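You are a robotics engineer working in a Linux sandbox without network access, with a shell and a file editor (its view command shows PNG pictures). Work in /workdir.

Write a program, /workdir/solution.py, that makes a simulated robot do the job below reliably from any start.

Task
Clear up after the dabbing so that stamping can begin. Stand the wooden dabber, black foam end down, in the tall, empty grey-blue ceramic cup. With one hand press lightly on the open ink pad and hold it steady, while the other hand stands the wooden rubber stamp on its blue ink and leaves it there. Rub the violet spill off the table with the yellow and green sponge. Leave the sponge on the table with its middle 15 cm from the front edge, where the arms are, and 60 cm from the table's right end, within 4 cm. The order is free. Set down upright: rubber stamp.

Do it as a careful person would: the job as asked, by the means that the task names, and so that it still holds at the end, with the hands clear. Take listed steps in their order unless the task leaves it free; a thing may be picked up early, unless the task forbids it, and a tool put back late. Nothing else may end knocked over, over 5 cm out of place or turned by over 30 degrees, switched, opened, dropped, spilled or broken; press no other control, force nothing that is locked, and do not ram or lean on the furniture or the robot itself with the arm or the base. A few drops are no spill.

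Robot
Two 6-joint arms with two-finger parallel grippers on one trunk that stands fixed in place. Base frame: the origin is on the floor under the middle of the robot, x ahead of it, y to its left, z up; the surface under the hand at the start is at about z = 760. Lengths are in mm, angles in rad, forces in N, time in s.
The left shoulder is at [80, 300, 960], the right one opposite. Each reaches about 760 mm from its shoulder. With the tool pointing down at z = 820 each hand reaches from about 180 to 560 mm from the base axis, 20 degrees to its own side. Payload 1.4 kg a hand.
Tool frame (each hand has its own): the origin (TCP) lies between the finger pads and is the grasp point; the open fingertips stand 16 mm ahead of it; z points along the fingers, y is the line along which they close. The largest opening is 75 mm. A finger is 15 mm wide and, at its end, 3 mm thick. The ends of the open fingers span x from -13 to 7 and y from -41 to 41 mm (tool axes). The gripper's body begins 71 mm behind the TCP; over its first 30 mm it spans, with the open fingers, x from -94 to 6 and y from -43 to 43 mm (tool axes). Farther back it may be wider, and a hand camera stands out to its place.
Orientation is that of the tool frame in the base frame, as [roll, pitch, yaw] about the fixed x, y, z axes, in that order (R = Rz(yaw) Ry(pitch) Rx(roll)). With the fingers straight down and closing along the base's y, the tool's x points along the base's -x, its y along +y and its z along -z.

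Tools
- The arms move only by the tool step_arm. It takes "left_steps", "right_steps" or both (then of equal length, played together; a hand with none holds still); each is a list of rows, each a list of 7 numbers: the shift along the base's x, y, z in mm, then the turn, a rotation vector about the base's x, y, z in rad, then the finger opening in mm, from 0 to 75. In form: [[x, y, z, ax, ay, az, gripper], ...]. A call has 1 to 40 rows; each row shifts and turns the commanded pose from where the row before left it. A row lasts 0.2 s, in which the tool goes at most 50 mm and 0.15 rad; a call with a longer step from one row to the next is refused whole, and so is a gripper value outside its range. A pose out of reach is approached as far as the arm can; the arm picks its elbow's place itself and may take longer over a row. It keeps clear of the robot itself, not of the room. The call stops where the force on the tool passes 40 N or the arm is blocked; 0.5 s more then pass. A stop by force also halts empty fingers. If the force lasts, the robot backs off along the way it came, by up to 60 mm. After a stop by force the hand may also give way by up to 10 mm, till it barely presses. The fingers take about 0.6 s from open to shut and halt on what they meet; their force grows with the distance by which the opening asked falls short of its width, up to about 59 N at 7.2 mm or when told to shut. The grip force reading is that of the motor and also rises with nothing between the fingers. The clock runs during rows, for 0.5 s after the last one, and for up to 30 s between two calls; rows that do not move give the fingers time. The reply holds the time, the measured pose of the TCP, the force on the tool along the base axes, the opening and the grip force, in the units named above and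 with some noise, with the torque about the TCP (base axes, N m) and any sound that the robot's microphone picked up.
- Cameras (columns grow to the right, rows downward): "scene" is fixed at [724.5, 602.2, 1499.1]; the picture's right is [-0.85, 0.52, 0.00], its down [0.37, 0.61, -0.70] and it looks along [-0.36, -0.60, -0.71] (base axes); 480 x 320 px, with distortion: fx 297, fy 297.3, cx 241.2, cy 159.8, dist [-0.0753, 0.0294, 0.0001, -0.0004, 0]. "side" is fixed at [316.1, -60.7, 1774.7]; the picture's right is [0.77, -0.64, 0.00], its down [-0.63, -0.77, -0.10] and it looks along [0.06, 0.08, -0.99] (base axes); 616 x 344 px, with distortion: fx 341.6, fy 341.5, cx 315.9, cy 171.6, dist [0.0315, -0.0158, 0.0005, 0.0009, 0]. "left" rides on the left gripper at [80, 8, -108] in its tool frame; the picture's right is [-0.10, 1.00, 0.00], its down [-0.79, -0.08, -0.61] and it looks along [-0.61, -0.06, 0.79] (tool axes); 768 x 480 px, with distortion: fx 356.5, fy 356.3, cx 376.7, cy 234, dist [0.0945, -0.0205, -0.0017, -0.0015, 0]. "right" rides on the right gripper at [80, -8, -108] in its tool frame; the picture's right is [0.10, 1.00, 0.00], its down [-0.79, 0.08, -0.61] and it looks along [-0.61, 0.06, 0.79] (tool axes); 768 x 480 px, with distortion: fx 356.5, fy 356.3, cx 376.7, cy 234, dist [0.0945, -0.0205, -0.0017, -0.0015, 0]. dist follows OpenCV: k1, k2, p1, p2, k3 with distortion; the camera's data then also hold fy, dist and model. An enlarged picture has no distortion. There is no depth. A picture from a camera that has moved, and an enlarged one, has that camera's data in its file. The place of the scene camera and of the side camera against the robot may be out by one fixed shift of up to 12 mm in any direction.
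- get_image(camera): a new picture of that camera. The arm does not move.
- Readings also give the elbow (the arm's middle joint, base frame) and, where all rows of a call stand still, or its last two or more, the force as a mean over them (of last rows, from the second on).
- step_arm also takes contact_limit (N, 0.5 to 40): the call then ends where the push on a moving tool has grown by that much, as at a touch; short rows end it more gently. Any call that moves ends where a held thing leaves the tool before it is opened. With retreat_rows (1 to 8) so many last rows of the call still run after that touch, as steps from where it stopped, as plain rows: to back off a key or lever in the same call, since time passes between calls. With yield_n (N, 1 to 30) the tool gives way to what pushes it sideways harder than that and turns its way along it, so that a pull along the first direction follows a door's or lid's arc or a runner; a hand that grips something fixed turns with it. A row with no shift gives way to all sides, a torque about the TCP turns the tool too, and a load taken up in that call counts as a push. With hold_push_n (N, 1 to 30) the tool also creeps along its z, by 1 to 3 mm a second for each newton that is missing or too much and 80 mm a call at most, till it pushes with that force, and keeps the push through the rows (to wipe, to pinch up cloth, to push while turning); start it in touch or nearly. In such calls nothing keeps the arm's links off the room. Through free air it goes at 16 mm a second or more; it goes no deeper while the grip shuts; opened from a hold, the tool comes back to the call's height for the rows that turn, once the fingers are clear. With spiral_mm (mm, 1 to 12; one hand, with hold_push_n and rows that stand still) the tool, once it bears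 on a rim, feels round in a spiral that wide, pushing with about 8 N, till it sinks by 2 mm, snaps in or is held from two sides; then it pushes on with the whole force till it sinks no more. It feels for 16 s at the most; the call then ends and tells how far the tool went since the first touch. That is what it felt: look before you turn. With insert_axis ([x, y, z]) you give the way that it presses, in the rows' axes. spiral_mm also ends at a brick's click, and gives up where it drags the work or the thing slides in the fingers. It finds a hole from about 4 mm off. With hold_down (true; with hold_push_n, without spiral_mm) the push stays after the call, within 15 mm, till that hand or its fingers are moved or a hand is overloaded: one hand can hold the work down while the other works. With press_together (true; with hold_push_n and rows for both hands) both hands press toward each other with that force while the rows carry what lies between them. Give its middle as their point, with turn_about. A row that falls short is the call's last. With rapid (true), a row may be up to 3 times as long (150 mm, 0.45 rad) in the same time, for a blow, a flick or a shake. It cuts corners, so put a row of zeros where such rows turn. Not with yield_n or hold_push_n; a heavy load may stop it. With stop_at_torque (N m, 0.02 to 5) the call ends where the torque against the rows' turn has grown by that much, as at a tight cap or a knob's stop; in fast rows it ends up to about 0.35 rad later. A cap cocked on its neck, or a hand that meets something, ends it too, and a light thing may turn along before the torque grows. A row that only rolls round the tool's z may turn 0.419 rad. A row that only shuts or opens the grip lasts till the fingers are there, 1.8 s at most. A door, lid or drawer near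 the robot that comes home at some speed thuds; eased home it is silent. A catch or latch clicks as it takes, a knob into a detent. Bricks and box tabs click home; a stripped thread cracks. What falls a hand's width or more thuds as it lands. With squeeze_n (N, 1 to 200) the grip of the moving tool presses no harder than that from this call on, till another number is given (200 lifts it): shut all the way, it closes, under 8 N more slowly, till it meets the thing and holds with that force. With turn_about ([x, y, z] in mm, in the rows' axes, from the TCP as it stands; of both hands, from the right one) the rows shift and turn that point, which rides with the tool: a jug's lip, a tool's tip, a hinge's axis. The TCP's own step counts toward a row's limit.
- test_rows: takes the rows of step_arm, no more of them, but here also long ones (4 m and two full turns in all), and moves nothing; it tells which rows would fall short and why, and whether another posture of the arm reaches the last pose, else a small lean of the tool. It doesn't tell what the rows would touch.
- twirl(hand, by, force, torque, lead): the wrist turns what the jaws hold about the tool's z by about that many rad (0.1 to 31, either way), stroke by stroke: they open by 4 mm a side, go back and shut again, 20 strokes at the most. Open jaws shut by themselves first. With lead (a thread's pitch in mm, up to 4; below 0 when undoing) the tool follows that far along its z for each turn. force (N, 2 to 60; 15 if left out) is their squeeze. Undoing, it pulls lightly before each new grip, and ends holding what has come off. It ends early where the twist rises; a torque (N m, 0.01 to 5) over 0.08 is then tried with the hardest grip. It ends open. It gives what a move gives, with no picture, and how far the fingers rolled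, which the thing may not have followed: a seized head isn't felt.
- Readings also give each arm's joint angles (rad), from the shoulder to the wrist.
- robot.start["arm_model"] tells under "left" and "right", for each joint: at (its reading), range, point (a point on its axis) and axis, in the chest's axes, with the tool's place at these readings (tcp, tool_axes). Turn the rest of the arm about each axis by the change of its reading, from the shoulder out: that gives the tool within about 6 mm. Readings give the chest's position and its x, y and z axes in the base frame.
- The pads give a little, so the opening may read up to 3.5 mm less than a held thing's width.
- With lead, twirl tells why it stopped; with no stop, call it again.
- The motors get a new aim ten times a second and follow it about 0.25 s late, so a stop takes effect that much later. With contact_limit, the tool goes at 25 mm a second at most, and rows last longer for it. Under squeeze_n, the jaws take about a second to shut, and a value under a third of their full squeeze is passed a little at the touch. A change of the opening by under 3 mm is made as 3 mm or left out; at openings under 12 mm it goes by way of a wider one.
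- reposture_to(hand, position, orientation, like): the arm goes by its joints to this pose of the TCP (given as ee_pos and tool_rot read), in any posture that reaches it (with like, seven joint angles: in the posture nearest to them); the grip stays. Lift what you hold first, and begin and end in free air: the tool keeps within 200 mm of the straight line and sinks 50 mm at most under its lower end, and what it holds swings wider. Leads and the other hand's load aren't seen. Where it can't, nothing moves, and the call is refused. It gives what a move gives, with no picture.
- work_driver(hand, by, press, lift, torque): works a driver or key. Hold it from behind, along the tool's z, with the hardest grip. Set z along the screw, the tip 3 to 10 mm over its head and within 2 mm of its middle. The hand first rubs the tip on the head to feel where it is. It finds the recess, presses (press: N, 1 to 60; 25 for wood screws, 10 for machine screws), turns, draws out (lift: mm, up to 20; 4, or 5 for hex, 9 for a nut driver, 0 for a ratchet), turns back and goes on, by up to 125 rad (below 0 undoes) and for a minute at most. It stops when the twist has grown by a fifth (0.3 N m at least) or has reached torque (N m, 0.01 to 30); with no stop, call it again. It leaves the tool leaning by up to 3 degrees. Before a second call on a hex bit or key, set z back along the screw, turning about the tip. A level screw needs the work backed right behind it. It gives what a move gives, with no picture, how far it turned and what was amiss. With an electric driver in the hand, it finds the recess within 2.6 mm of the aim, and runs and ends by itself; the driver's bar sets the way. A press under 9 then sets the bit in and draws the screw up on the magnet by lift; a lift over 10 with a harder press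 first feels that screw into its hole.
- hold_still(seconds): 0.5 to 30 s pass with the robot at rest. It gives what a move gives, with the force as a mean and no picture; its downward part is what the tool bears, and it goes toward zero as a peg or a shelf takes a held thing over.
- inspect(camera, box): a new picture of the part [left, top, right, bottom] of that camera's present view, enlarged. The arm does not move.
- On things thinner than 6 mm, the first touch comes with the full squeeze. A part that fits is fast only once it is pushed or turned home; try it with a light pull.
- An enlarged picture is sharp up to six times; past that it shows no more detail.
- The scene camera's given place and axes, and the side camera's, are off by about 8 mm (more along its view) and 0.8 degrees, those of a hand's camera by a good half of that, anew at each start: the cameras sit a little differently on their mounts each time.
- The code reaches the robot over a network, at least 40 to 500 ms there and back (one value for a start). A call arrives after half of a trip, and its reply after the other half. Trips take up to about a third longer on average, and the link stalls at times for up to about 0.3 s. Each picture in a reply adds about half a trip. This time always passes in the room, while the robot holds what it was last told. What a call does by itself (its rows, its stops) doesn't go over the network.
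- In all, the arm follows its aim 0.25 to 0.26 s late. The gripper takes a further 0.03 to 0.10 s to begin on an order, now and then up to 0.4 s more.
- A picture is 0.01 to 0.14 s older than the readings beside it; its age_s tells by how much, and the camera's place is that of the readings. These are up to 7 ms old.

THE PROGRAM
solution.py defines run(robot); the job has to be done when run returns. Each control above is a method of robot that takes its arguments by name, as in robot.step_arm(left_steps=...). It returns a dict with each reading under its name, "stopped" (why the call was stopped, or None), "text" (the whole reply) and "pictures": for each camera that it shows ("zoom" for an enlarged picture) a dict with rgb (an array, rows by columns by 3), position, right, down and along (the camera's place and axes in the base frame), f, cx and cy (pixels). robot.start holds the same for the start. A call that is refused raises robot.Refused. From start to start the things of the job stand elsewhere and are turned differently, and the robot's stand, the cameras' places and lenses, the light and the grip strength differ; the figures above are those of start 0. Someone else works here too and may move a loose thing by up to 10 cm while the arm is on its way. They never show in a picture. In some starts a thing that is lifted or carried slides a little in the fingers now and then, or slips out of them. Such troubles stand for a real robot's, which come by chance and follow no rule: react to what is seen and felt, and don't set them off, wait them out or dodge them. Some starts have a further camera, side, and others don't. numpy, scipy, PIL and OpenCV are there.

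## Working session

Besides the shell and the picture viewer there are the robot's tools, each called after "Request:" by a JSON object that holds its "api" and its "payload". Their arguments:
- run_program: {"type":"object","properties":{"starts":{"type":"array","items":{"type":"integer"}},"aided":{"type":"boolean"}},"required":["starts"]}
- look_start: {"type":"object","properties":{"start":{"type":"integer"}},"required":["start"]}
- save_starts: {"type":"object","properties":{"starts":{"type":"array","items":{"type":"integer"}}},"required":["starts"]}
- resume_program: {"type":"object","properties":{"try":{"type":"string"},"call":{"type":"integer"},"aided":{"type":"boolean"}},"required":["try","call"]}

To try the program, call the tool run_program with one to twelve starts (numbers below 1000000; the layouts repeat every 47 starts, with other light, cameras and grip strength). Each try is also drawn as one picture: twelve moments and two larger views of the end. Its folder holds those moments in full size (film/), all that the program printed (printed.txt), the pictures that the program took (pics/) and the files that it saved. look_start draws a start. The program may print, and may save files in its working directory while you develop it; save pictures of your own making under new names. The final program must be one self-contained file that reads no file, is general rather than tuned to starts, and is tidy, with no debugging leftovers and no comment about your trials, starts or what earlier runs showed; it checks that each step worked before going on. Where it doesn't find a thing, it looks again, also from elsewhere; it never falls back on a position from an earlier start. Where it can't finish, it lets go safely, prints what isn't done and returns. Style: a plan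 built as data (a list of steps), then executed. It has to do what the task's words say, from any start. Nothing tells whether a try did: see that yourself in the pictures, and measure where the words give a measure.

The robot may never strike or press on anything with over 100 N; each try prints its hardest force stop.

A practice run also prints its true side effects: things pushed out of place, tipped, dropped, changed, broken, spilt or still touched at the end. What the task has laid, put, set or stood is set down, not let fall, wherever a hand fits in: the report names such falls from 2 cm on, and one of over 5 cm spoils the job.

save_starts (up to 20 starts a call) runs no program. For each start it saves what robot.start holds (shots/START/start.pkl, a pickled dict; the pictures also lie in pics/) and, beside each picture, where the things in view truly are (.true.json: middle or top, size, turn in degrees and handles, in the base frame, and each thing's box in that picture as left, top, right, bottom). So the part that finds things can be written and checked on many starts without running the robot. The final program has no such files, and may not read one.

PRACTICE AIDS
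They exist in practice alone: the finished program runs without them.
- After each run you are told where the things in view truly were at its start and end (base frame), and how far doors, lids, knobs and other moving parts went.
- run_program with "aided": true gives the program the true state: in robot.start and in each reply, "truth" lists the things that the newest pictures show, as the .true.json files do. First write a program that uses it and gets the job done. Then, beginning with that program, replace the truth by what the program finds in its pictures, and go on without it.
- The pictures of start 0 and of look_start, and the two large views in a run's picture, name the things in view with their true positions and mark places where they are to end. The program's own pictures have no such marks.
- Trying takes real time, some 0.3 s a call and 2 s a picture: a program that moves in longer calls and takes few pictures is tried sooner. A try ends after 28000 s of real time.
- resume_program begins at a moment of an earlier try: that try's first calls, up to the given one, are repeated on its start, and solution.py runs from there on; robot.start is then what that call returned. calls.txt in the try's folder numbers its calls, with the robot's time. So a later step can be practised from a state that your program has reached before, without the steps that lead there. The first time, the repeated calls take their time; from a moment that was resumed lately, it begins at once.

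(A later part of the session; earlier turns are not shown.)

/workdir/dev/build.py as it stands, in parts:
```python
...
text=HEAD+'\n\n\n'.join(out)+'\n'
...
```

View /workdir/dev/spill52_0.png

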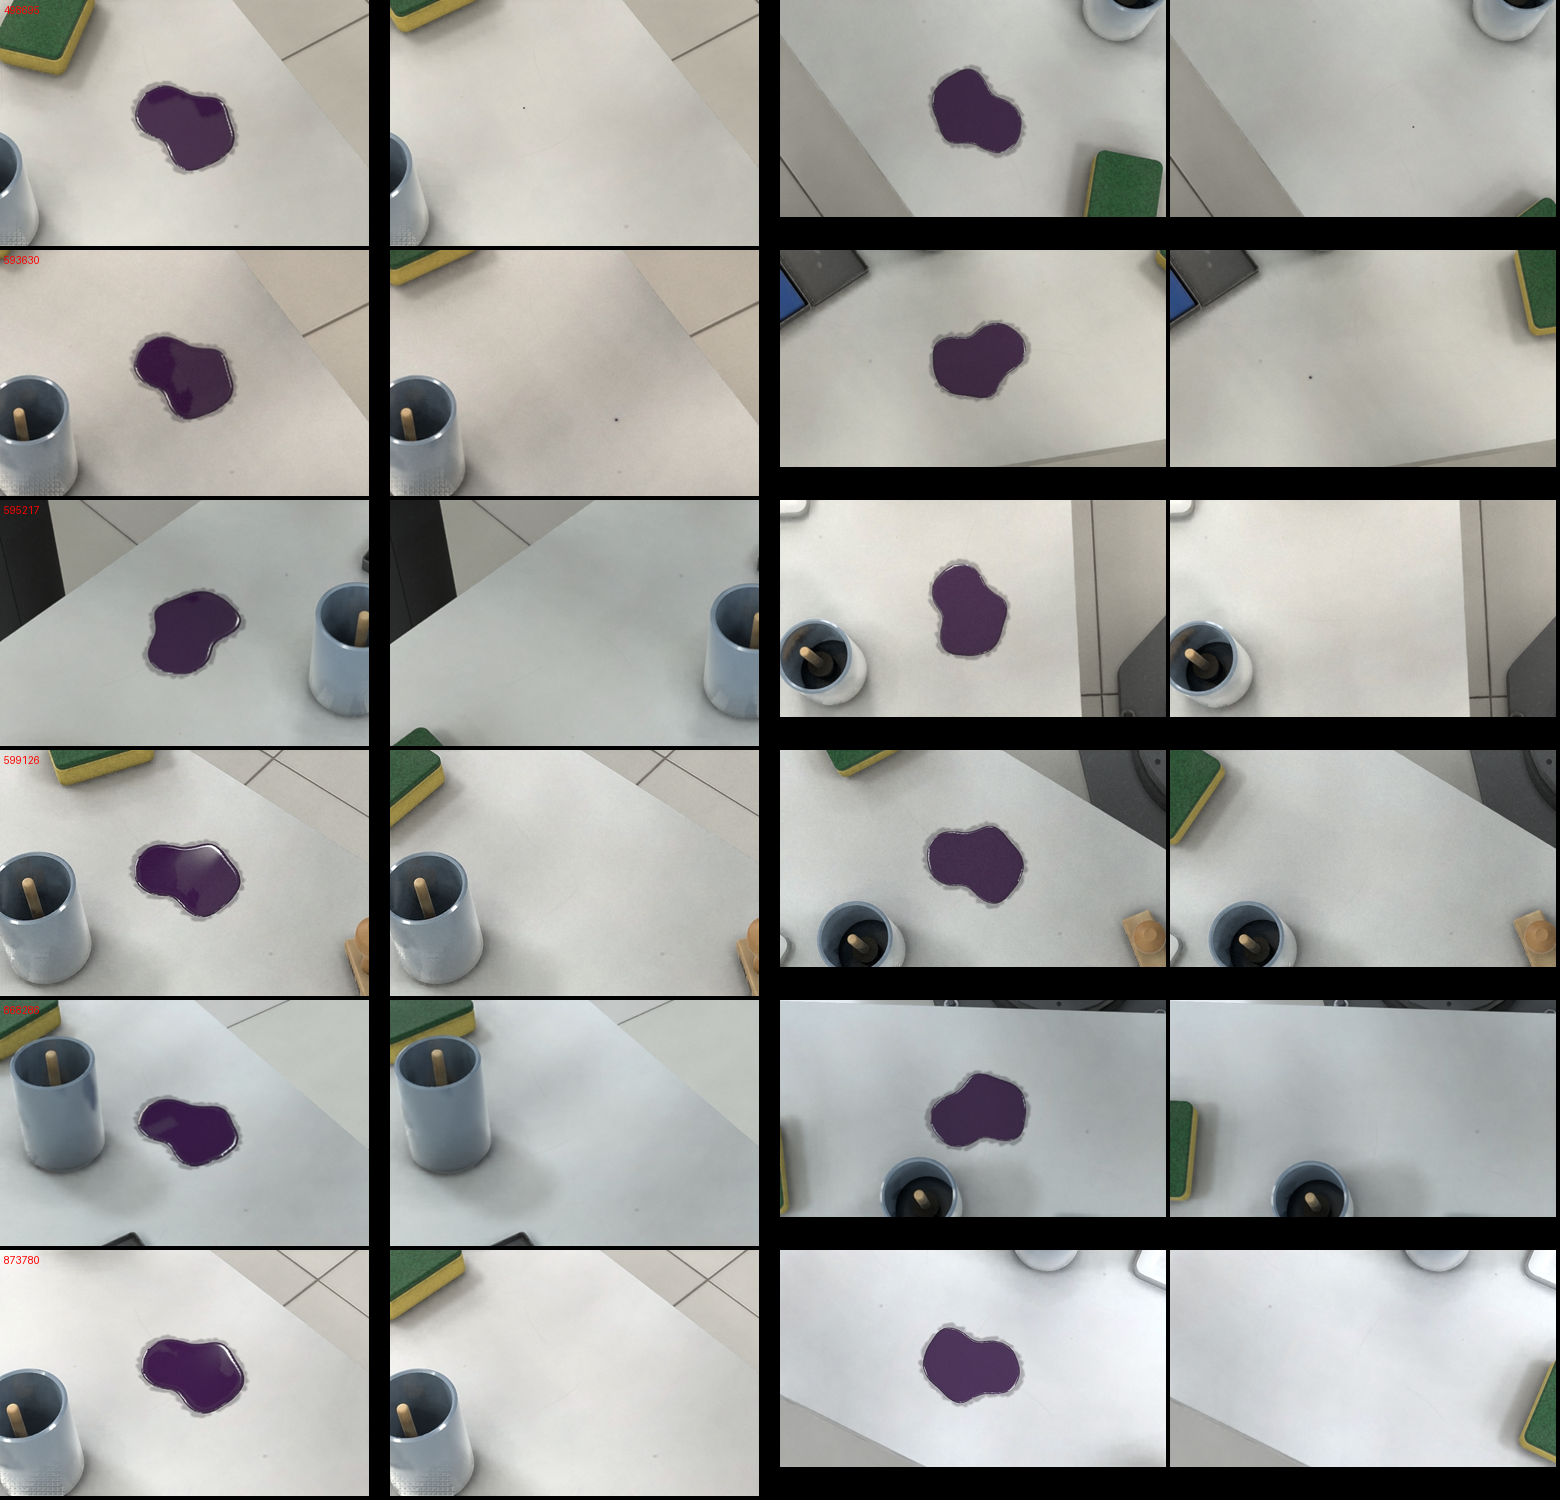

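View /workdir/dev/spill52_1.png

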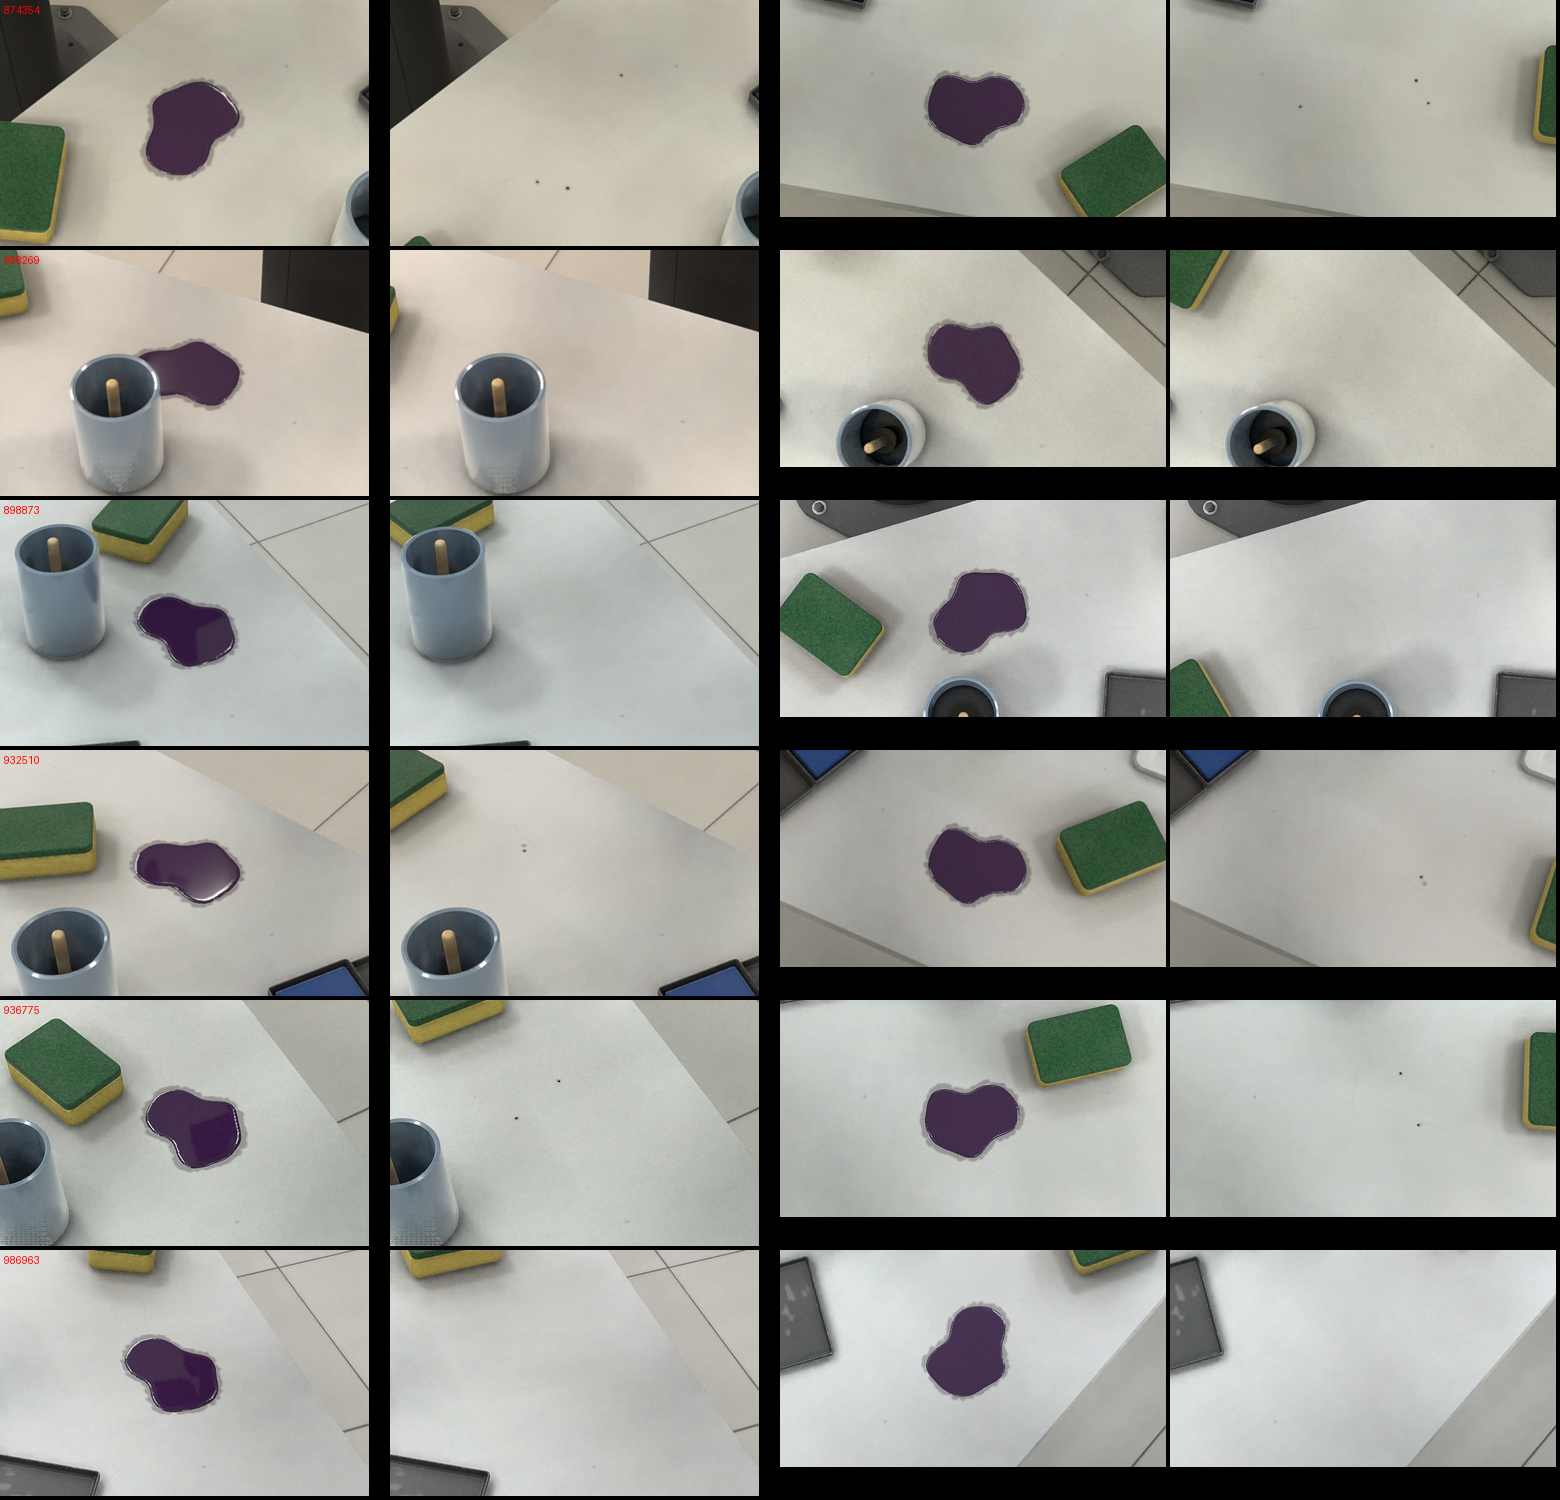

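```bash
cd /workdir; n=0; for d in runs/*_start*; do [ -f $d/pics/000_scene.png ] && [ ! -f $d/pics/000_side.png ] && echo noside $d; done; for d in shots/*; do ls $d/pics 2>/dev/null | grep -q side || echo noside $d; done | head; ls shots | wc -l; grep -n "side" solution.py | grep -v "inside\|beside\|outside\|aside\|sideways" | head -40; grep -rn -i "noside\|no_side\|NO_SIDE" dev/*.py | head; grep -l -i "noside\|no_side" runs/*/solution.py | head -30
```

```text
63
262:    side = 3
263:    offsets = np.arange(-reach - side, reach + side + 1)
267:    kernel = np.array([[1.0] * side + [0.0] + [-1.0] * side], np.float32) / side
268:    steps = cv2.filter2D(values, -1, kernel)[:, side:-side]
269:    steps *= cv2.erode(shown, np.ones((1, 2 * side + 1), np.uint8))[:, side:-side] > 0.99
270:    offsets = offsets[side:-side]
370:# Sections of a finger along the tool's z: (z, far side in x, thickness).
540:    """The distance to a right-angled corner, from those to its two sides."""
625:        cameras = dict(left=self.HAND_ERROR, right=self.HAND_ERROR, scene=self.FIXED_ERROR, side=self.FIXED_ERROR)
1066:        """Swings a hand to its own side till it is well clear of where the other arm will be."""
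1100:        self.fixed = [camera for camera in ("scene", "side") if camera in pictures]
1270:        sights = np.array([away * spin([-rad(side), 0, 0]) @ spin([0, -rad(up), 0]) @ UP
1271:                           for away in (170, 215, 265, 320) for side in (-20, 0, 20) for up in (13, 20, 26)])
1275:        up, side = np.arctan2(-local[..., 0], local[..., 2]), np.arctan2(local[..., 1], local[..., 2])
1276:        shown = ramp(up, rad(3), rad(8)) * ramp(up, rad(40), rad(30)) * ramp(np.abs(side), rad(42), rad(34))
1303:        """Brings a hand's camera to a thing and measures its place, from several sides if need be."""
1355:    """The grasps once a thing has settled in the fingers: the sponge turns its flat sides to them."""
1548:        A hand drifts toward its shoulder as it rises, and must not press a finger into the sponge's side by that.
1710:        """Looks into the cup for the dabber's handle, from several sides if need be."""
dev/devlog.py:10:        if s.cfg.get('noside'): s.start=dict(s.start,pictures={c:p for c,p in s.start['pictures'].items() if c!='side'})
```

```bash
cd /workdir; python3 - <<'EOF'
import glob
from PIL import Image, ImageDraw
ds=sorted(glob.glob('runs/052_start*'))
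M=Image.new('RGB',(3*640,4*400))
for i,d in enumerate(ds):
    im=Image.open(sorted(glob.glob(d+'/film/*.png'))[-1]).convert('RGB')
    ImageDraw.Draw(im).text((30,4),d[-6:],fill=(255,0,0))
    M.paste(im,((i%3)*640,(i//3)*400))
M.save('dev/end52.png')
EOF
```

```text
(no output)
```

View /workdir/dev/end52.png

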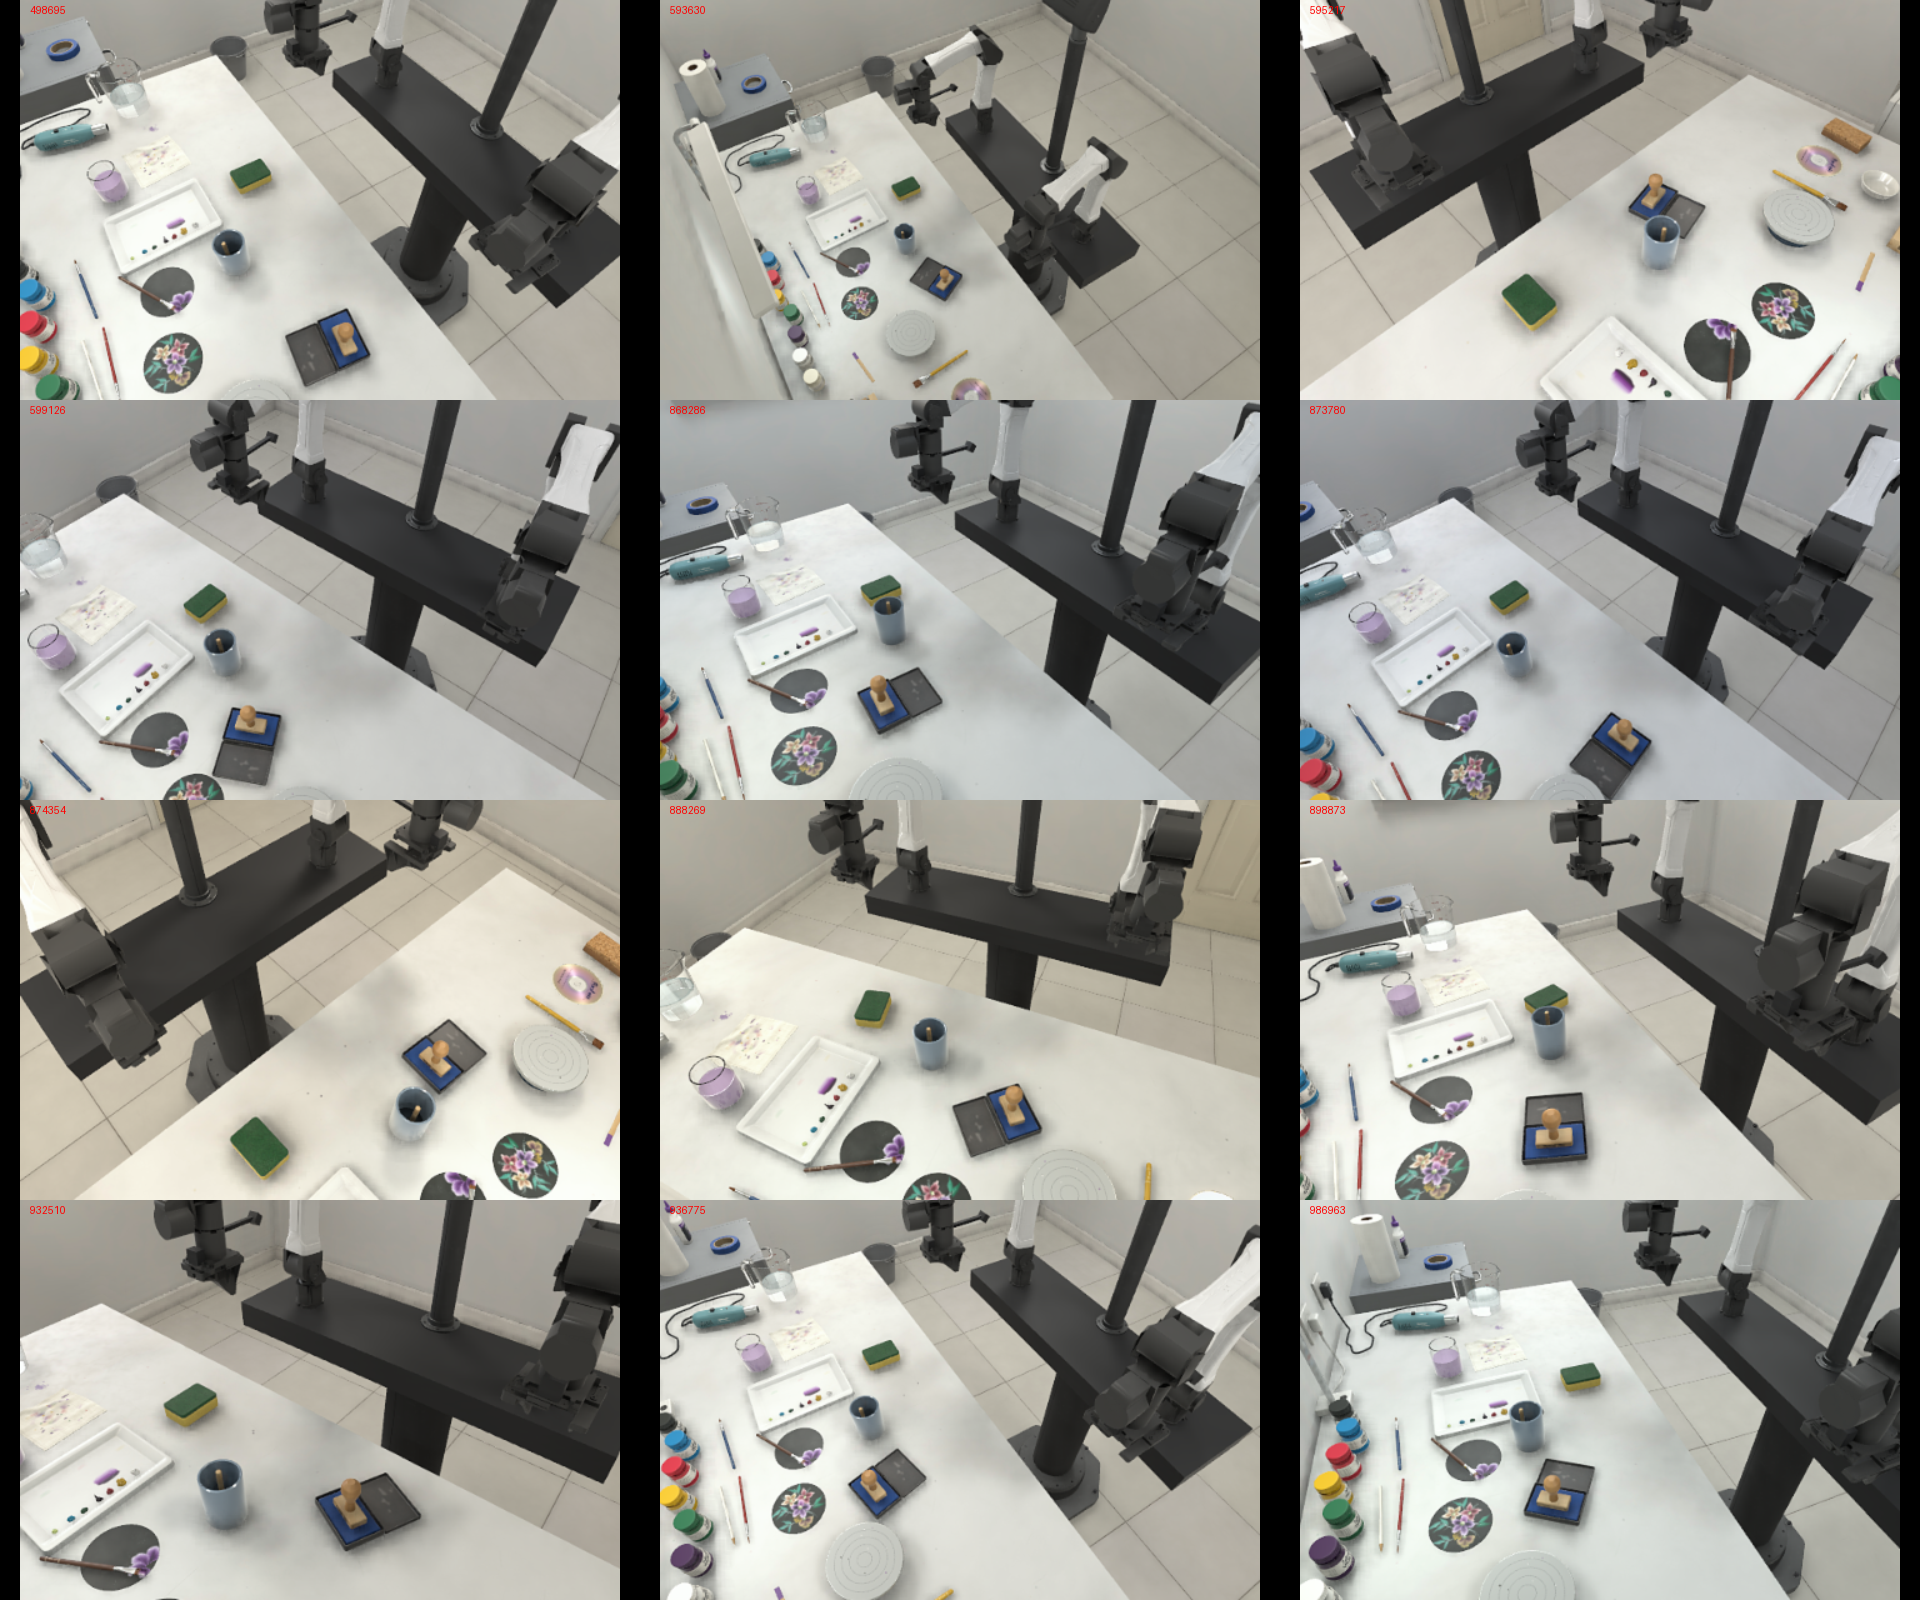

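```bash
cd /workdir; for d in runs/*_start*; do c=$(ls $d/pics 2>/dev/null | grep -c 'side.png'); t=$(ls $d/pics 2>/dev/null | grep -c 'scene.png'); [ "$c" -le 1 ] && [ "$t" -ge 3 ] && echo $d side=$c scene=$t; done; cat dev/devlog.py; cat dev/devsol.py; cat dev/cfg.json 2>/dev/null; grep -n -i "speck\|def .*spill\|def rub\|def .*stain" solution.py
```

```text
runs/025_start118 side=1 scene=11
runs/025_start119 side=1 scene=11
runs/025_start120 side=1 scene=11
runs/025_start121 side=1 scene=12
runs/025_start122 side=1 scene=16
# development only: logs what the program sees and does against the truth
import sys,time; sys.path.insert(0,'/workdir/dev')
import numpy as np, cv2
from dv import NAMES, truepose, draw
np.set_printoptions(linewidth=200,suppress=True,precision=1)
class Spy:
    def __init__(s,robot,G):
        s.robot=robot; s.start=robot.start; s.Refused=robot.Refused; s.truth={}; s.f=open('log.txt','w'); s.n=0; s.G=G; s.t=0; s.note(robot.start); s.k=0; s.stains=[]
        s.cfg=eval(open('/workdir/dev/cfg.txt').read()); s.drops=list(s.cfg.get('drop',[])); s.rng=np.random.default_rng(int(abs(s.start['left_ee_pos'][0]*1e3+s.start['right_ee_pos'][1]*77))+s.cfg.get('seed',0))
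        if s.cfg.get('noside'): s.start=dict(s.start,pictures={c:p for c,p in s.start['pictures'].items() if c!='side'})
    def say(s,*a): print('%6.1f #%d'%(s.t,s.n),*a,file=s.f,flush=True)
    def held(s): return [NAMES[n] for n,_ in s.job.arms.held.values()] if 'job' in s.__dict__ else []
    def note(s,r):
        s.t=r.get('time',s.t)
        for t in r.get('truth') or []:
            if 'centre' in t:
                o=s.truth.get(t['name']); s.truth[t['name']]=t
                if o and t['name'] in NAMES.values() and np.abs(np.array(o['centre'])-t['centre']).max()>1.5 and (t['name'] in('ink pad','brush pot') or t['name'] not in s.held()): s.say('NOTE moved',t['name'],np.array(t['centre'])-o['centre'],'to',np.array(t['centre']),'tilt',t.get('tilt'))
    def trouble(s,k):
        if 'job' not in s.__dict__: return
        rows=k.get('left_steps') or k.get('right_steps')
        if s.__dict__.get('snag') is not None and sum(r[2] for r in rows)>s.cfg.get('snagrise',40):
            rows.insert(0,[0]*6+rows[0][6:]); rows.insert(0,[0]*6+rows[0][6:])
            for r in rows[:2]: r[0]+=s.snag[0]/2; r[1]+=s.snag[1]/2
            s.snag=None
        for h,(n,g) in s.job.arms.held.items():
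            rows=k.get(h+'_steps')
            if n in s.drops and rows and len(rows)>=4 and len(k)==1 and s.job.arms.tool(h).at[2]>800+10*(n!='sponge') and s.rng.random()<.5:
                i=s.rng.integers(1,len(rows)); w=min(s.job.arms.width(h)+(8 if n!='sponge' else 45),75)
                rows[i:]=[r[:6]+[w] for r in rows[i:i+3]]+[[0]*6+[w]]*max(0,i+4-len(rows))+rows[i+3:]+[[0]*6+[rows[0][6]]]*3
                del rows[40:]; s.drops.remove(n); s.say('NOTE SETBACK (forced drop of the %s)'%n)
    def __getattr__(s,name):
        f=getattr(s.robot,name)
        def call(**k):
            if name=='step_arm': s.trouble(k)
            r=f(**k); s.n+=1; s.note(r)
            if name in('step_arm','hold_still'):
                for h in('left','right'):
                    if h+'_steps' in k or name=='hold_still':
                        R=np.array(k.get(h+'_steps',[[0]*7]))
                        s.say(' ',h[0],len(R),R[:,:3].sum(0),'->',np.array(r[h+'_ee_pos']),'F',np.array(r[h+'_ft_force']),'w',r[h+'_grip_width'],r[h+'_grip_force'],{a:b for a,b in k.items() if 'steps' not in a} or '',r['stopped'] or '', r['text'][-300:] if 'sound' in r['text'].lower() or 'hear' in r['text'].lower() else '')
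            return r
        return call
def attach(G,spy):
    Eyes,Belief=G['Eyes'],G['Belief']; SH=G['SHAPES']
    sight=Belief.sight
    def sight2(s,view,name):
        r=sight(s,view,name); o=''
        t=spy.truth.get(NAMES[name])
        if t: o='err %s tilt %s'%((s.middle(name)-t['centre']),t.get('tilt'))
        spy.say('    sight',view.camera,name,'OK' if r else 'NO',np.round(s.last[1:4],2).tolist(),s.last[4][:3],o); return r
    Belief.sight=sight2
    look=Eyes.look; recs=[]
    def picture(job,view,area,found):
        im=view.sample(view.rgb,view.project(area)); im[~found[2]]//=2; m=im.copy(); m[found[1]]=(255,160,0); m[found[0]]=(255,0,255)
        spy.stains=spy.stains+[cv2.resize(np.vstack([im,m])[:,:,::-1],None,fx=1.4,fy=1.4,interpolation=cv2.INTER_NEAREST)]; cv2.imwrite('stains.png',np.hstack(spy.stains))
    G['Job'].picture=picture
    def look2(s,hand,name=None):
        s.last_load=None; v,r=look(s,hand,name); im=v.rgb.copy(); im[v.open<.5]//=2
        for n,p in s.arms.standing().items():
            if (s.belief.middle(n)-v.eye.at)@v.eye.turn[:,2]>60: draw(v,SH[n],p,im)
        o=''
        if s.last_load and hand in s.arms.held:
            n,g=s.arms.held[hand]; draw(v,SH[n],s.last_load[1],im,(0,255,0)); p=s.arms.tool(hand)*g; t=spy.truth.get(NAMES[n])
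            o='load %.2f at %s axis %s'%(s.last_load[0],g.at,g.turn[:,2]*100)+(' err %s'%(p(G['MIDDLE'][n])-t['centre']) if t else '')
        spy.k+=1; cv2.putText(im,'%d %s %s %.2f'%(spy.k,hand,name,r),(5,470),0,1,(255,255,0),2); cv2.imwrite('look%02d.jpg'%spy.k,im[:,:,::-1])
        spy.say('look',spy.k,hand,name,'%.2f'%r,'cam',s.belief.error[hand][:3],np.degrees(s.belief.error[hand][6:]),o); return v,r
    Eyes.look=look2
    caught=Eyes.carried_along; withdraw=G['Handler'].withdraw
    def caught2(s,hand,name):
        r=caught(s,hand,name); t=spy.truth.get(NAMES[name]); spy.say('NOTE caught',r[2]>=10,*s.last_caught,'true z',t and t['centre'][2]); return r
    Eyes.carried_along=caught2
    def withdraw2(s,hand,name):
        if name=='sponge' and spy.cfg.get('snag'):
            y=s.arms.tool(hand).turn[:,1]; spy.snag=y*spy.cfg['snag']*spy.rng.choice([-1,1]); spy.say('NOTE forced drift',spy.snag)
        return withdraw(s,hand,name)
    G['Handler'].withdraw=withdraw2
    if 'guess' in spy.cfg:
        Job=G['Job']; fe=Job.find_end; fo=Job.follow_edge; off=spy.rng.choice(spy.cfg['guess'])
        Job.find_end=lambda s,view,near,span: fe(s,view,near,span) if view.camera=='right' else (0,near,None)
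        Job.follow_edge=lambda s,near,looks: (spy.say('NOTE guess off',off),fo(s,near+off,looks))[1]
import sys; sys.path.insert(0,'/workdir/dev')
import p7_job, traceback
from p7_job import *
import devlog
def run(robot):
    robot=devlog.Spy(robot,globals()); devlog.attach(globals(),robot)
    Job.note=lambda s,*a: (setattr(robot,'job',s),robot.say('NOTE',*a))
    if 'plan' in robot.cfg: p7_job.PLAN[:]=[getattr(p7_job,n) for n in robot.cfg['plan']]
    try: p7_job.run(robot)
    except Exception as e:
        robot.say(traceback.format_exc()); print('CRASH',repr(e)[:150],traceback.extract_tb(e.__traceback__)[-1][:3])
772:def find_stains(view, area):
782:def find_spill(view, area):
1900:    def see_spill(self, hands):
1927:    def measure_spill(self):
1949:    def rubbing(self, yaw):
1960:    def rubbings(self, hand, grasps):
1971:    def rub_spill(self):
1986:    def spill_gone(self):
```

```bash
cd /workdir; sed -n 765,805p solution.py; sed -n 1895,2095p solution.py; cat dev/cfg.txt; cat dev/st2.py
```

```text
            length = length + (clear * (seen[6:] & seen[:-6])).sum(1) * (along[1] - along[0])
        length = np.convolve(length, [0.3, 0.4, 0.3], "same")
        if length.max() > best[0]:
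            best = (length.max(), tried * Pose([across[3] + step * np.argmax(length), 0, 0]))
    return best


def find_stains(view, area):
    """Which points of a 2 mm grid on the table are violet, which darker than the rest, and which are seen."""
    violet, seen = overhead(view, view.colour("violet"), area)
    light = np.where(seen, overhead(view, view.light, area)[0], 0).astype(np.float32)
    around = cv2.morphologyEx(cv2.blur(light, (3, 3)), cv2.MORPH_CLOSE, np.ones((21, 21), np.uint8))
    sharp = cv2.morphologyEx(light, cv2.MORPH_GRADIENT, np.ones((5, 5), np.uint8)) > 0.08 * around
    seen = cv2.erode(seen.astype(np.uint8), np.ones((5, 5), np.uint8)) > 0
    return (violet > 0.45) & seen, (light < 0.9 * around) & sharp & seen, seen


def find_spill(view, area):
    """The points of a grid on the table that lie in its largest violet blot."""
    violet, seen = overhead(view, view.colour("violet"), area)
    marked = ((violet > 0.45) & seen).astype(np.uint8)
    count, labels = cv2.connectedComponents(cv2.dilate(marked, np.ones((5, 5), np.uint8)))
    blots = [area[(labels == k) & (marked > 0)] for k in range(1, count)]
    return max(blots, key=len, default=np.zeros((0, 3)))


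# ---------------------------------------------------------------- moving the arms

class Setback(Exception):
    """A move or a check did not go as planned."""


# A setback, or a fit or a plan that was left with nothing to work on.
TROUBLES = (Setback, ArithmeticError, LookupError, ValueError, cv2.error)


class Robot:
    """The robot's controls, with a refused call turned into a setback."""

    def __init__(self, robot):
        self.robot, self.start = robot, robot.start
    def corner_known(self):
        return self.end_seen

    # The spill

    def see_spill(self, hands):
        """Looks round the spill's place with the fixed cameras and some hands; gives its violet and its dark points."""
        self.park()
        middle = on_table(self.spill.mean(0))
        area = patch(middle, np.arange(-120, 121, 2.0), np.arange(-120, 121, 2.0))
        inside = cdist(area.reshape(-1, 3), self.spill[::4]).min(1).reshape(area.shape[:2]) < 70
        inside &= self.arms.front.inverse()(area)[..., 0] > 20
        found, spread = [], patch(middle, [-60, 0, 60], [-60, 0, 60]).reshape(-1, 3)

        def examine(view):
            for name, pose in self.arms.standing().items():
                hide(view, SHAPES[name], pose, int(8 * view.scale(pose.at)) + 1)
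            found.append(find_stains(view, area))

        for camera in self.eyes.fixed:
            examine(self.eyes.zoom(self.eyes.view(camera), middle.at))
        for hand in hands:
            self.arms.opening[hand] = 75.0
            with suppress(Setback):
                self.arms.travel(hand, self.eyes.lookout(hand, spread))
                examine(self.eyes.look(hand)[0])
            self.arms.park(hand)
        violet, dark, seen = np.sum(found, 0)
        for name, pose in self.arms.standing().items():
            dark *= distance_to(name, pose, area + 5 * UP) > 15
        return area[(violet > 0) & inside], area[(dark >= np.maximum(0.6 * seen, 2)) & inside]

    def measure_spill(self):
        if not len(self.spill):
            raise Setback("the spill was not found")
        if not self.wet_known:
            violet = self.see_spill([min(SIDE, key=lambda hand: norm(arm_base(hand) - self.spill[0]))])[0]
            self.handler.blot = np.vstack([self.handler.blot, violet])

    def kept_off(self, places, turn):
        """Places for the sponge, each shifted as far as it takes to keep off the other things."""
        rim = patch(Pose(6 * UP, turn), np.linspace(-47, 47, 9), np.linspace(-32, 32, 7)).reshape(-1, 3)
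        probes = np.array([[0, 0, 0], [4, 0, 0], [0, 4, 0], [-4, 0, 0], [0, -4, 0]])[:, None, None]
        for name, pose in self.arms.standing(["sponge"]).items():
            for _ in range(12):
                gaps = distance_to(name, pose, places[:, None] + rim + probes)
                lack = (SPONGE_GAP - gaps[0].min(1)).clip(0, 10)
                if lack.max() < 0.5:
                    break
                crowding = np.exp(-gaps / 6).sum(2)
                away = -(crowding[1:, :, None] * probes[1:, 0]).sum(0)
                places = places + away * (lack / (norm(away, axis=1) + 1e-12))[:, None]
        return places

    def rubbing(self, yaw):
        """The sponge's poses from the middle of the blot outward and round its rim, and round what is in the way."""
        frame = on_table(self.handler.blot.mean(0), yaw)
        local = frame.inverse()(self.handler.blot)
        low, high = local.min(0), local.max(0)
        corners = frame((low + high) / 2 + RUB_PATTERN * np.maximum((high - low) / 2 - [20, 5, 0], [15, 25, 0]))
        corners = self.kept_off(corners, frame.turn)
        straight = np.vstack([corners[:1], *np.linspace(corners[:-1], corners[1:], 4, axis=1)[:, 1:]])
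        places = self.kept_off(straight, frame.turn)
        return Pose(places[(np.arange(len(places)) % 3 == 0) | (norm(places - straight, axis=1) > 3)], frame.turn)

    def rubbings(self, hand, grasps):
        """Ways to rub the blot, and a table of how well each goes with each grasp."""
        ways = [self.rubbing(rad(yaw)) for yaw in range(0, 360, 15)]
        table = []
        for way in ways:
            stops = way[np.argmax(way.at @ level(rad(np.arange(0, 360, 45))).T, axis=0)] * self.handler.face("sponge")
            ease = self.arms.ease(hand, pairs(stops, grasps), 45, list(SHAPES)).reshape(len(stops), -1).min(0)
            inside = (np.abs(way.inverse()(self.handler.blot[::5])[..., :2]) < [40, 26]).all(-1).any(0)
            table.append(ease * ramp(inside.mean(), 0.6, 1.0))
        return ways, np.array(table)

    def rub_spill(self):
        arms = self.arms
        hand = self.handler.pick("sponge", lambda hand, grasps: self.rubbings(hand, grasps)[1], list(SIDE))
        self.eyes.look(hand)
        grasp = arms.held[hand][1].inverse()
        ways, table = self.rubbings(hand, Pose.row([grasp]))
        if table.max() <= 0:
            raise Setback("the spill is out of reach")
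        way = ways[np.argmax(table[:, 0])] * self.handler.face("sponge") * grasp
        arms.travel(hand, way[0].shifted(40 * UP), 6.0)
        arms.bear_on(hand, way[0], RUB, 35)
        self.rubbed = True
        arms.drag(hand, way.at, RUB)
        arms.lift_off(hand)

    def spill_gone(self):
        if not self.rubbed:
            return False
        violet, dark = self.see_spill(SIDE)
        self.wet_known = len(violet) > 2 or len(dark) > 14
        if self.wet_known:
            self.handler.blot = np.vstack([violet, dark])
        return not self.wet_known

    # The sponge

    def sponge_goal(self):
        return self.arms.front([FROM_FRONT, self.belief.end + FROM_RIGHT, 0])

    def sponge_off(self):
        """Whether the sponge has yet to be set down at its place."""
        return ("sponge" not in self.arms.standing(self.arms.dropped)
                or norm((self.belief.middle("sponge") - self.sponge_goal())[:2]) > 15)

    def leave_sponge(self):
        if not self.end_seen:
            raise Setback("the sponge's place is not known")
        if self.sponge_off():
            place = Target(lambda: all_round(self.sponge_goal(), 15) * self.handler.face("sponge"))
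            self.handler.bring("sponge", place, list(SIDE))

    def sponge_in_place(self):
        if not self.end_seen or self.sponge_off():
            return False
        self.eyes.locate("right", "sponge")
        return not self.sponge_off()

    # When a step goes wrong

    def recover(self):
        """Lifts the hands, stands what they hold on the table and looks at everything anew."""
        arms = self.arms
        for hand in sorted(SIDE, key=lambda hand: -arms.tool(hand).at[2]):
            with suppress(*TROUBLES):
                if hand in arms.pressing:
                    arms.lift_off(hand)
                elif arms.tool(hand).at[2] < TABLE_Z + 130:
                    arms.rise(hand, 50)
        for action in (self.park, self.look_again, self.empty_hands, self.park):
            with suppress(*TROUBLES):
                action()

    def look_again(self):
        self.eyes.survey(list(self.arms.standing()), scan=False)

    def empty_hands(self):
        for hand in list(self.arms.held):
            self.handler.put_aside(hand)

    def let_go(self):
        """Lowers whatever is still held onto what lies below it, and takes the hands away."""
        for hand in list(self.arms.held):
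            with suppress(*TROUBLES):
                for _ in range(3):
                    self.arms.touch_down(hand, 1.5, 25)
                self.handler.release(hand, self.arms.tool(hand))
        with suppress(*TROUBLES):
            self.park()


# ---------------------------------------------------------------- the plan

Step = namedtuple("Step", "title actions check tries")

LOOK = Step("find the things", [Job.look_over], Job.all_found, 3)
DABBER = Step("stand the dabber in the cup", [Job.stand_dabber], Job.dabber_in_cup, 5)
STAMP = Step("stand the stamp on the held pad", [Job.take_stamp, Job.hold_pad, Job.stand_stamp, Job.release_pad],
             Job.stamp_on_ink, 5)
CORNER = Step("measure the table's right front corner", [Job.measure_corner], Job.corner_known, 2)
SPILL = Step("rub the spill off", [Job.measure_spill, Job.rub_spill, Job.leave_sponge], Job.spill_gone, 5)
SPONGE = Step("leave the sponge at its place", [Job.leave_sponge], Job.sponge_in_place, 4)
PLAN = [LOOK, DABBER, CORNER, SPILL, STAMP, SPONGE]


def went_well(job, title, actions):
    """Runs some actions or a check; after a setback, brings the arms to a safe state."""
    try:
        return [action(job) for action in actions][-1]
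    except TROUBLES as trouble:
        print(f"{title}: {trouble}")
        job.recover()
        return False


def carry_out(job, step):
    """Works at a step till its check is passed; one that is already done is only checked."""
    for _ in range(step.tries):
        if went_well(job, step.title, [step.check]):
            return True
        went_well(job, step.title, step.actions)
    return went_well(job, step.title, [step.check])


def run(robot):
    job = Job(Robot(robot))
    done = {step.title: False for step in PLAN}
    for step in PLAN:
        done[step.title] = carry_out(job, step)
        if job.arms.front is None:
            break
    job.let_go()
    for title in done:
        if not done[title]:
            print("not done:", title)
dict()
import cv2,numpy as np,sys,glob
rows=[]
for r in sorted(glob.glob('/workdir/runs/%s_start*'%sys.argv[1])):
    im=cv2.imread(r+'/stains.png'); h=im.shape[0]//2
    row=im[:h,:11*h].copy(); cv2.putText(row,r.split('_')[-1],(2,14),0,.5,(0,0,255),1); rows.append(np.pad(row,((0,0),(0,11*h-row.shape[1]),(0,0))))
cv2.imwrite('v.png',cv2.resize(np.vstack(rows),None,fx=.75,fy=.75,interpolation=cv2.INTER_AREA))
```

```bash
cd /workdir; sed -n 1090,1262p solution.py
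```

```text
SCAN = [(300, 100, -40, 0), (450, 80, -20, 15), (450, 330, 0, 15), (280, 400, 30, 0)]
ALIKE = [{"dabber", "stamp"}, {"cup", "pad"}]


class Eyes:
    """The cameras: they keep the belief up to date."""

    def __init__(self, robot, belief, arms):
        self.robot, self.belief, self.arms = robot, belief, arms
        pictures = robot.start["pictures"]
        self.fixed = [camera for camera in ("scene", "side") if camera in pictures]
        self.mount = {hand: measure_mount(View(hand, pictures[hand]), arms.reading(hand), arms.width(hand))
                      for hand in SIDE}
        self.looked_from = {hand: arms.reading(hand) for hand in SIDE}

    def prepared(self, view):
        """Corrects a view's camera, and marks what the arms cover."""
        self.belief.correct(view)
        for hand in SIDE:
            if hand != view.camera:
                for middle, radius in zip(*self.arms.balls(hand)):
                    if (middle - view.eye.at) @ view.eye.turn[:, 2] > 50:
                        cv2.circle(view.open, np.round(view.project(middle)).astype(int).tolist(),
                                   int((radius + 4) * view.scale(middle)), 0.0, -1)
        return view

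    def view(self, camera):
        view = View(camera, self.robot.get_image(camera=camera)["pictures"][camera])
        if camera in SIDE:
            tool, before = self.arms.reading(camera), self.looked_from[camera]
            self.belief.moved(camera, min(1.5, 0.05 + norm(tool.at - before.at) / 300
                                          + norm(spin_between(tool.turn, before.turn)) / 0.8))
            self.looked_from[camera] = tool
            view.eye, view.carrier, view.mount = tool * self.mount[camera], tool, self.mount[camera]
            hide(view, finger_parts(self.arms.width(camera)), tool)
            view.open[int(0.7 * view.size[1]):] = 0
        return self.prepared(view)

    def zoom(self, whole, point):
        half = max(110 * whole.scale(point), 20)
        middle = np.clip(whole.project(point), half, whole.size - half)
        reply = self.robot.inspect(camera=whole.camera, box=[int(b) for b in (*(middle - half), *(middle + half))])
        return self.prepared(View(whole.camera, reply["pictures"]["zoom"], whole.white))

    def sight(self, view, name):
        """Looks for a thing at its expected place, leaving out where others cover it or blend with it."""
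        whole, away = view.open.copy(), norm(self.belief.middle(name) - view.eye.at)
        for other, pose in self.arms.standing([name, *self.belief.lost]).items():
            offset = self.belief.middle(other) - view.eye.at
            covers = other != "pad" and norm(offset) < away
            if offset @ view.eye.turn[:, 2] > 60 and (covers or {name, other} in ALIKE):
                hide(view, SHAPES[other], pose, 2)
        seen = self.belief.sight(view, name)
        view.open = whole
        return seen

    def support(self, point):
        """How high the pad, if it lies there, holds up a thing."""
        x, y, _ = self.belief.things["pad"].inverse()(point)
        return 0.0 if abs(x) > 55 or abs(y) > 72 else INK[2] if y < 0 else LID_HEIGHT

    def clashes(self, name):
        """Whether a thing would stand inside another one."""
        points = self.belief.things[name](shape_points(name)) + 6 * UP
        others = self.arms.standing([name, *self.belief.lost])
        return any((distance_to(other, pose, points) < -3).mean() > 0.1 for other, pose in others.items())

    def search(self, view, name, around, radius, rests, enlarge=False):
        """Searches a view for a thing whose place is not known; tells how well it was seen."""
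        for overlap, pose in candidates(view, name, around, radius, rests, 3):
            if overlap < 0.3:
                break
            middle = pose(MIDDLE[name])
            if name not in ("pad", "cup") and "pad" in self.belief.things:
                nearer = (view.eye.at - middle) / (view.eye.at - middle)[2]
                pose = pose.shifted(nearer * self.support(middle + nearer * INK[2]))
            closer = self.zoom(view, middle) if enlarge else view
            before = deepcopy(self.belief)
            self.belief.put(name, pose, 25)
            seen = self.sight(closer, name)
            if seen and not self.clashes(name):
                return seen
            self.belief.restore(before)
            self.belief.correct(view)
        return 0.0

    def scan(self):
        """Views of the whole table from the free hands, taken one by one as they are asked for."""
        for hand in [hand for hand in SIDE if hand not in self.arms.held]:
            for x, y, heading, tilt in SCAN:
                self.arms.travel(hand, Pose([x, y * SIDE[hand], 970], aimed(rad(heading) * SIDE[hand], rad(tilt))), 25)
                yield self.look(hand)[0]
            self.arms.park(hand)

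    def survey(self, names, scan=True):
        """Finds things with the fixed cameras, else with those of the hands; gives those that were not found."""
        missing = list(names)
        for whole in chain(map(self.view, self.fixed), self.scan() if scan else ()):
            fixed = whole.camera in self.fixed
            for name in names if fixed else list(missing):
                known = name in self.belief.things
                found = known and name not in self.belief.lost and self.sight(whole, name)
                if not found and name in missing:
                    found = self.search(whole, name, WORK_AREA, 560, RESTS[name][:None if known else 1], fixed)
                if found and name in missing:
                    missing.remove(name)
                self.belief.correct(whole)
            if not missing and whole.camera not in self.fixed[:-1]:
                break
        return missing

    def check_load(self, view):
        """Measures how a thing sits in the fingers, and marks what it covers."""
        hand = view.camera
        name, grip = self.arms.held[hand]
        parts, tool = SHAPES[name], self.arms.tool(hand)
        pose = tool * grip
        effect = np.kron(np.eye(2), tool.turn)
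        effect[:3, 3:] = np.cross(tool.turn.T, pose(MIDDLE[name]) - tool.at).T
        loose = effect @ np.diag([3, 1, 3, 0.04, 0.2, 0.04]) ** 2 @ effect.T + np.diag([0.5, 0.5, 4] + [0.01] * 3) ** 2
        along = np.append(pose(MIDDLE[name]) - view.eye.at, np.zeros(3)) * 0.05
        apparent = loose + np.outer(along, along)
        fits = []
        for swing in (0, -0.25, 0.25):
            start = pose.swung(tool.turn[:, 1] * swing, tool.at)
            change, _, fit = fit_outline(view, parts, start, apparent, reaches=(24, 16, 10, 6, 4, 3, 3))
            change = loose @ np.linalg.solve(apparent, change)
            fits.append((agreement(view, parts, fit)[0] - 0.1 * abs(swing),
                         start.swung(change[3:], start(MIDDLE[name])).shifted(change[:3])))
        score, pose = max(fits, key=lambda item: item[0])
        if score > np.clip(agreement(view, parts, tool * grip)[0] + 0.15, 0.6, 0.8):
            self.arms.held[hand] = name, tool.inverse() * pose
        hide(view, parts, tool * self.arms.held[hand][1])

    def carried_along(self, hand, name):
        """How far a thing that was let go of is seen to have come along with the rising fingers."""
        view, parts, left = self.view(hand), SHAPES[name], self.belief.things[name]
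        loose = np.diag([6, 6, 8, 0.1, 0.1, 0.1]) ** 2
        fits = [fit_outline(view, parts, left.shifted(up * UP), loose, reaches=(24, 16, 10, 6, 4, 3, 3))[2]
                for up in (0, 18, 36, 54)]
        score, pose = max(((agreement(view, parts, fit)[0], fit) for fit in fits), key=lambda item: item[0])
        return (pose(MIDDLE[name]) - left(MIDDLE[name])) * (score > 0.5)

    def look(self, hand, name=None):
        """Takes in all that a hand's camera shows; gives the view and how well it shows the named thing."""
        view, seen = self.view(hand), 0.0
        if hand in self.arms.held:
            self.check_load(view)
        for other, pose in self.arms.standing([name, *self.belief.lost]).items():
            offset = self.belief.middle(other) - view.eye.at
            ahead = norm(offset) < 520 and offset @ view.eye.turn[:, 2] > 80
            if ahead and agreement(view, SHAPES[other], pose)[1] > 0.6:
                self.sight(view, other)
        if name:
            around = on_table(self.belief.middle(name)).at
            seen = (self.sight(view, name) or self.search(view, name, around, 145, RESTS[name][:1])
                    or self.search(view, name, around, 145, RESTS[name][1:]))
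        return view, seen

    def unmoved(self, hand, name):
        """Looks once more with a hand's camera, else with the fixed ones: is a thing still where it was?"""
        before, views = self.belief.middle(name), []
        for view in chain([self.look(hand)[0]], map(self.view, self.fixed)):
            if self.sight(view, name):
                break
            views.append(view)
        else:
            for view in reversed(views):
                if self.search(view, name, on_table(before).at, 145, RESTS[name], view.camera != hand):
                    break
        return norm(self.belief.middle(name) - before) < 15

    def lookout(self, hand, points, near=None, avoid=(), but=(), steep=0.6):
```

```bash
cd /workdir; grep -n '"pictures"' solution.py; sed -i 's/for camera in ("scene", "side") if camera in pictures/for camera in ("scene",) if camera in pictures/' solution.py; diff solution.py dev/bak/sol_052.py; python3 - <<'EOF'
import random
used=[874354,986963,888269,873780,932510,599126,593630,936775,898873,595217,498695,868286]
lay={u%47 for u in used}
random.seed(5311)
out=[]
while len(out)<24:
    s=random.randrange(400000,1000000)
    if s%47 not in lay: lay.add(s%47); out.append(s)
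print(out[:12],out[12:])
EOF
```

```text
1099:        pictures = robot.start["pictures"]
1117:        view = View(camera, self.robot.get_image(camera=camera)["pictures"][camera])
1132:        return self.prepared(View(whole.camera, reply["pictures"]["zoom"], whole.white))
1100c1100
<         self.fixed = [camera for camera in ("scene",) if camera in pictures]
---
>         self.fixed = [camera for camera in ("scene", "side") if camera in pictures]
[468392, 858260, 520834, 631257, 921228, 773204, 459806, 624614, 844980, 553318, 922339, 866904] [425658, 956216, 409362, 971690, 531561, 674512, 956257, 652711, 575511, 753481, 670308, 577230]
```

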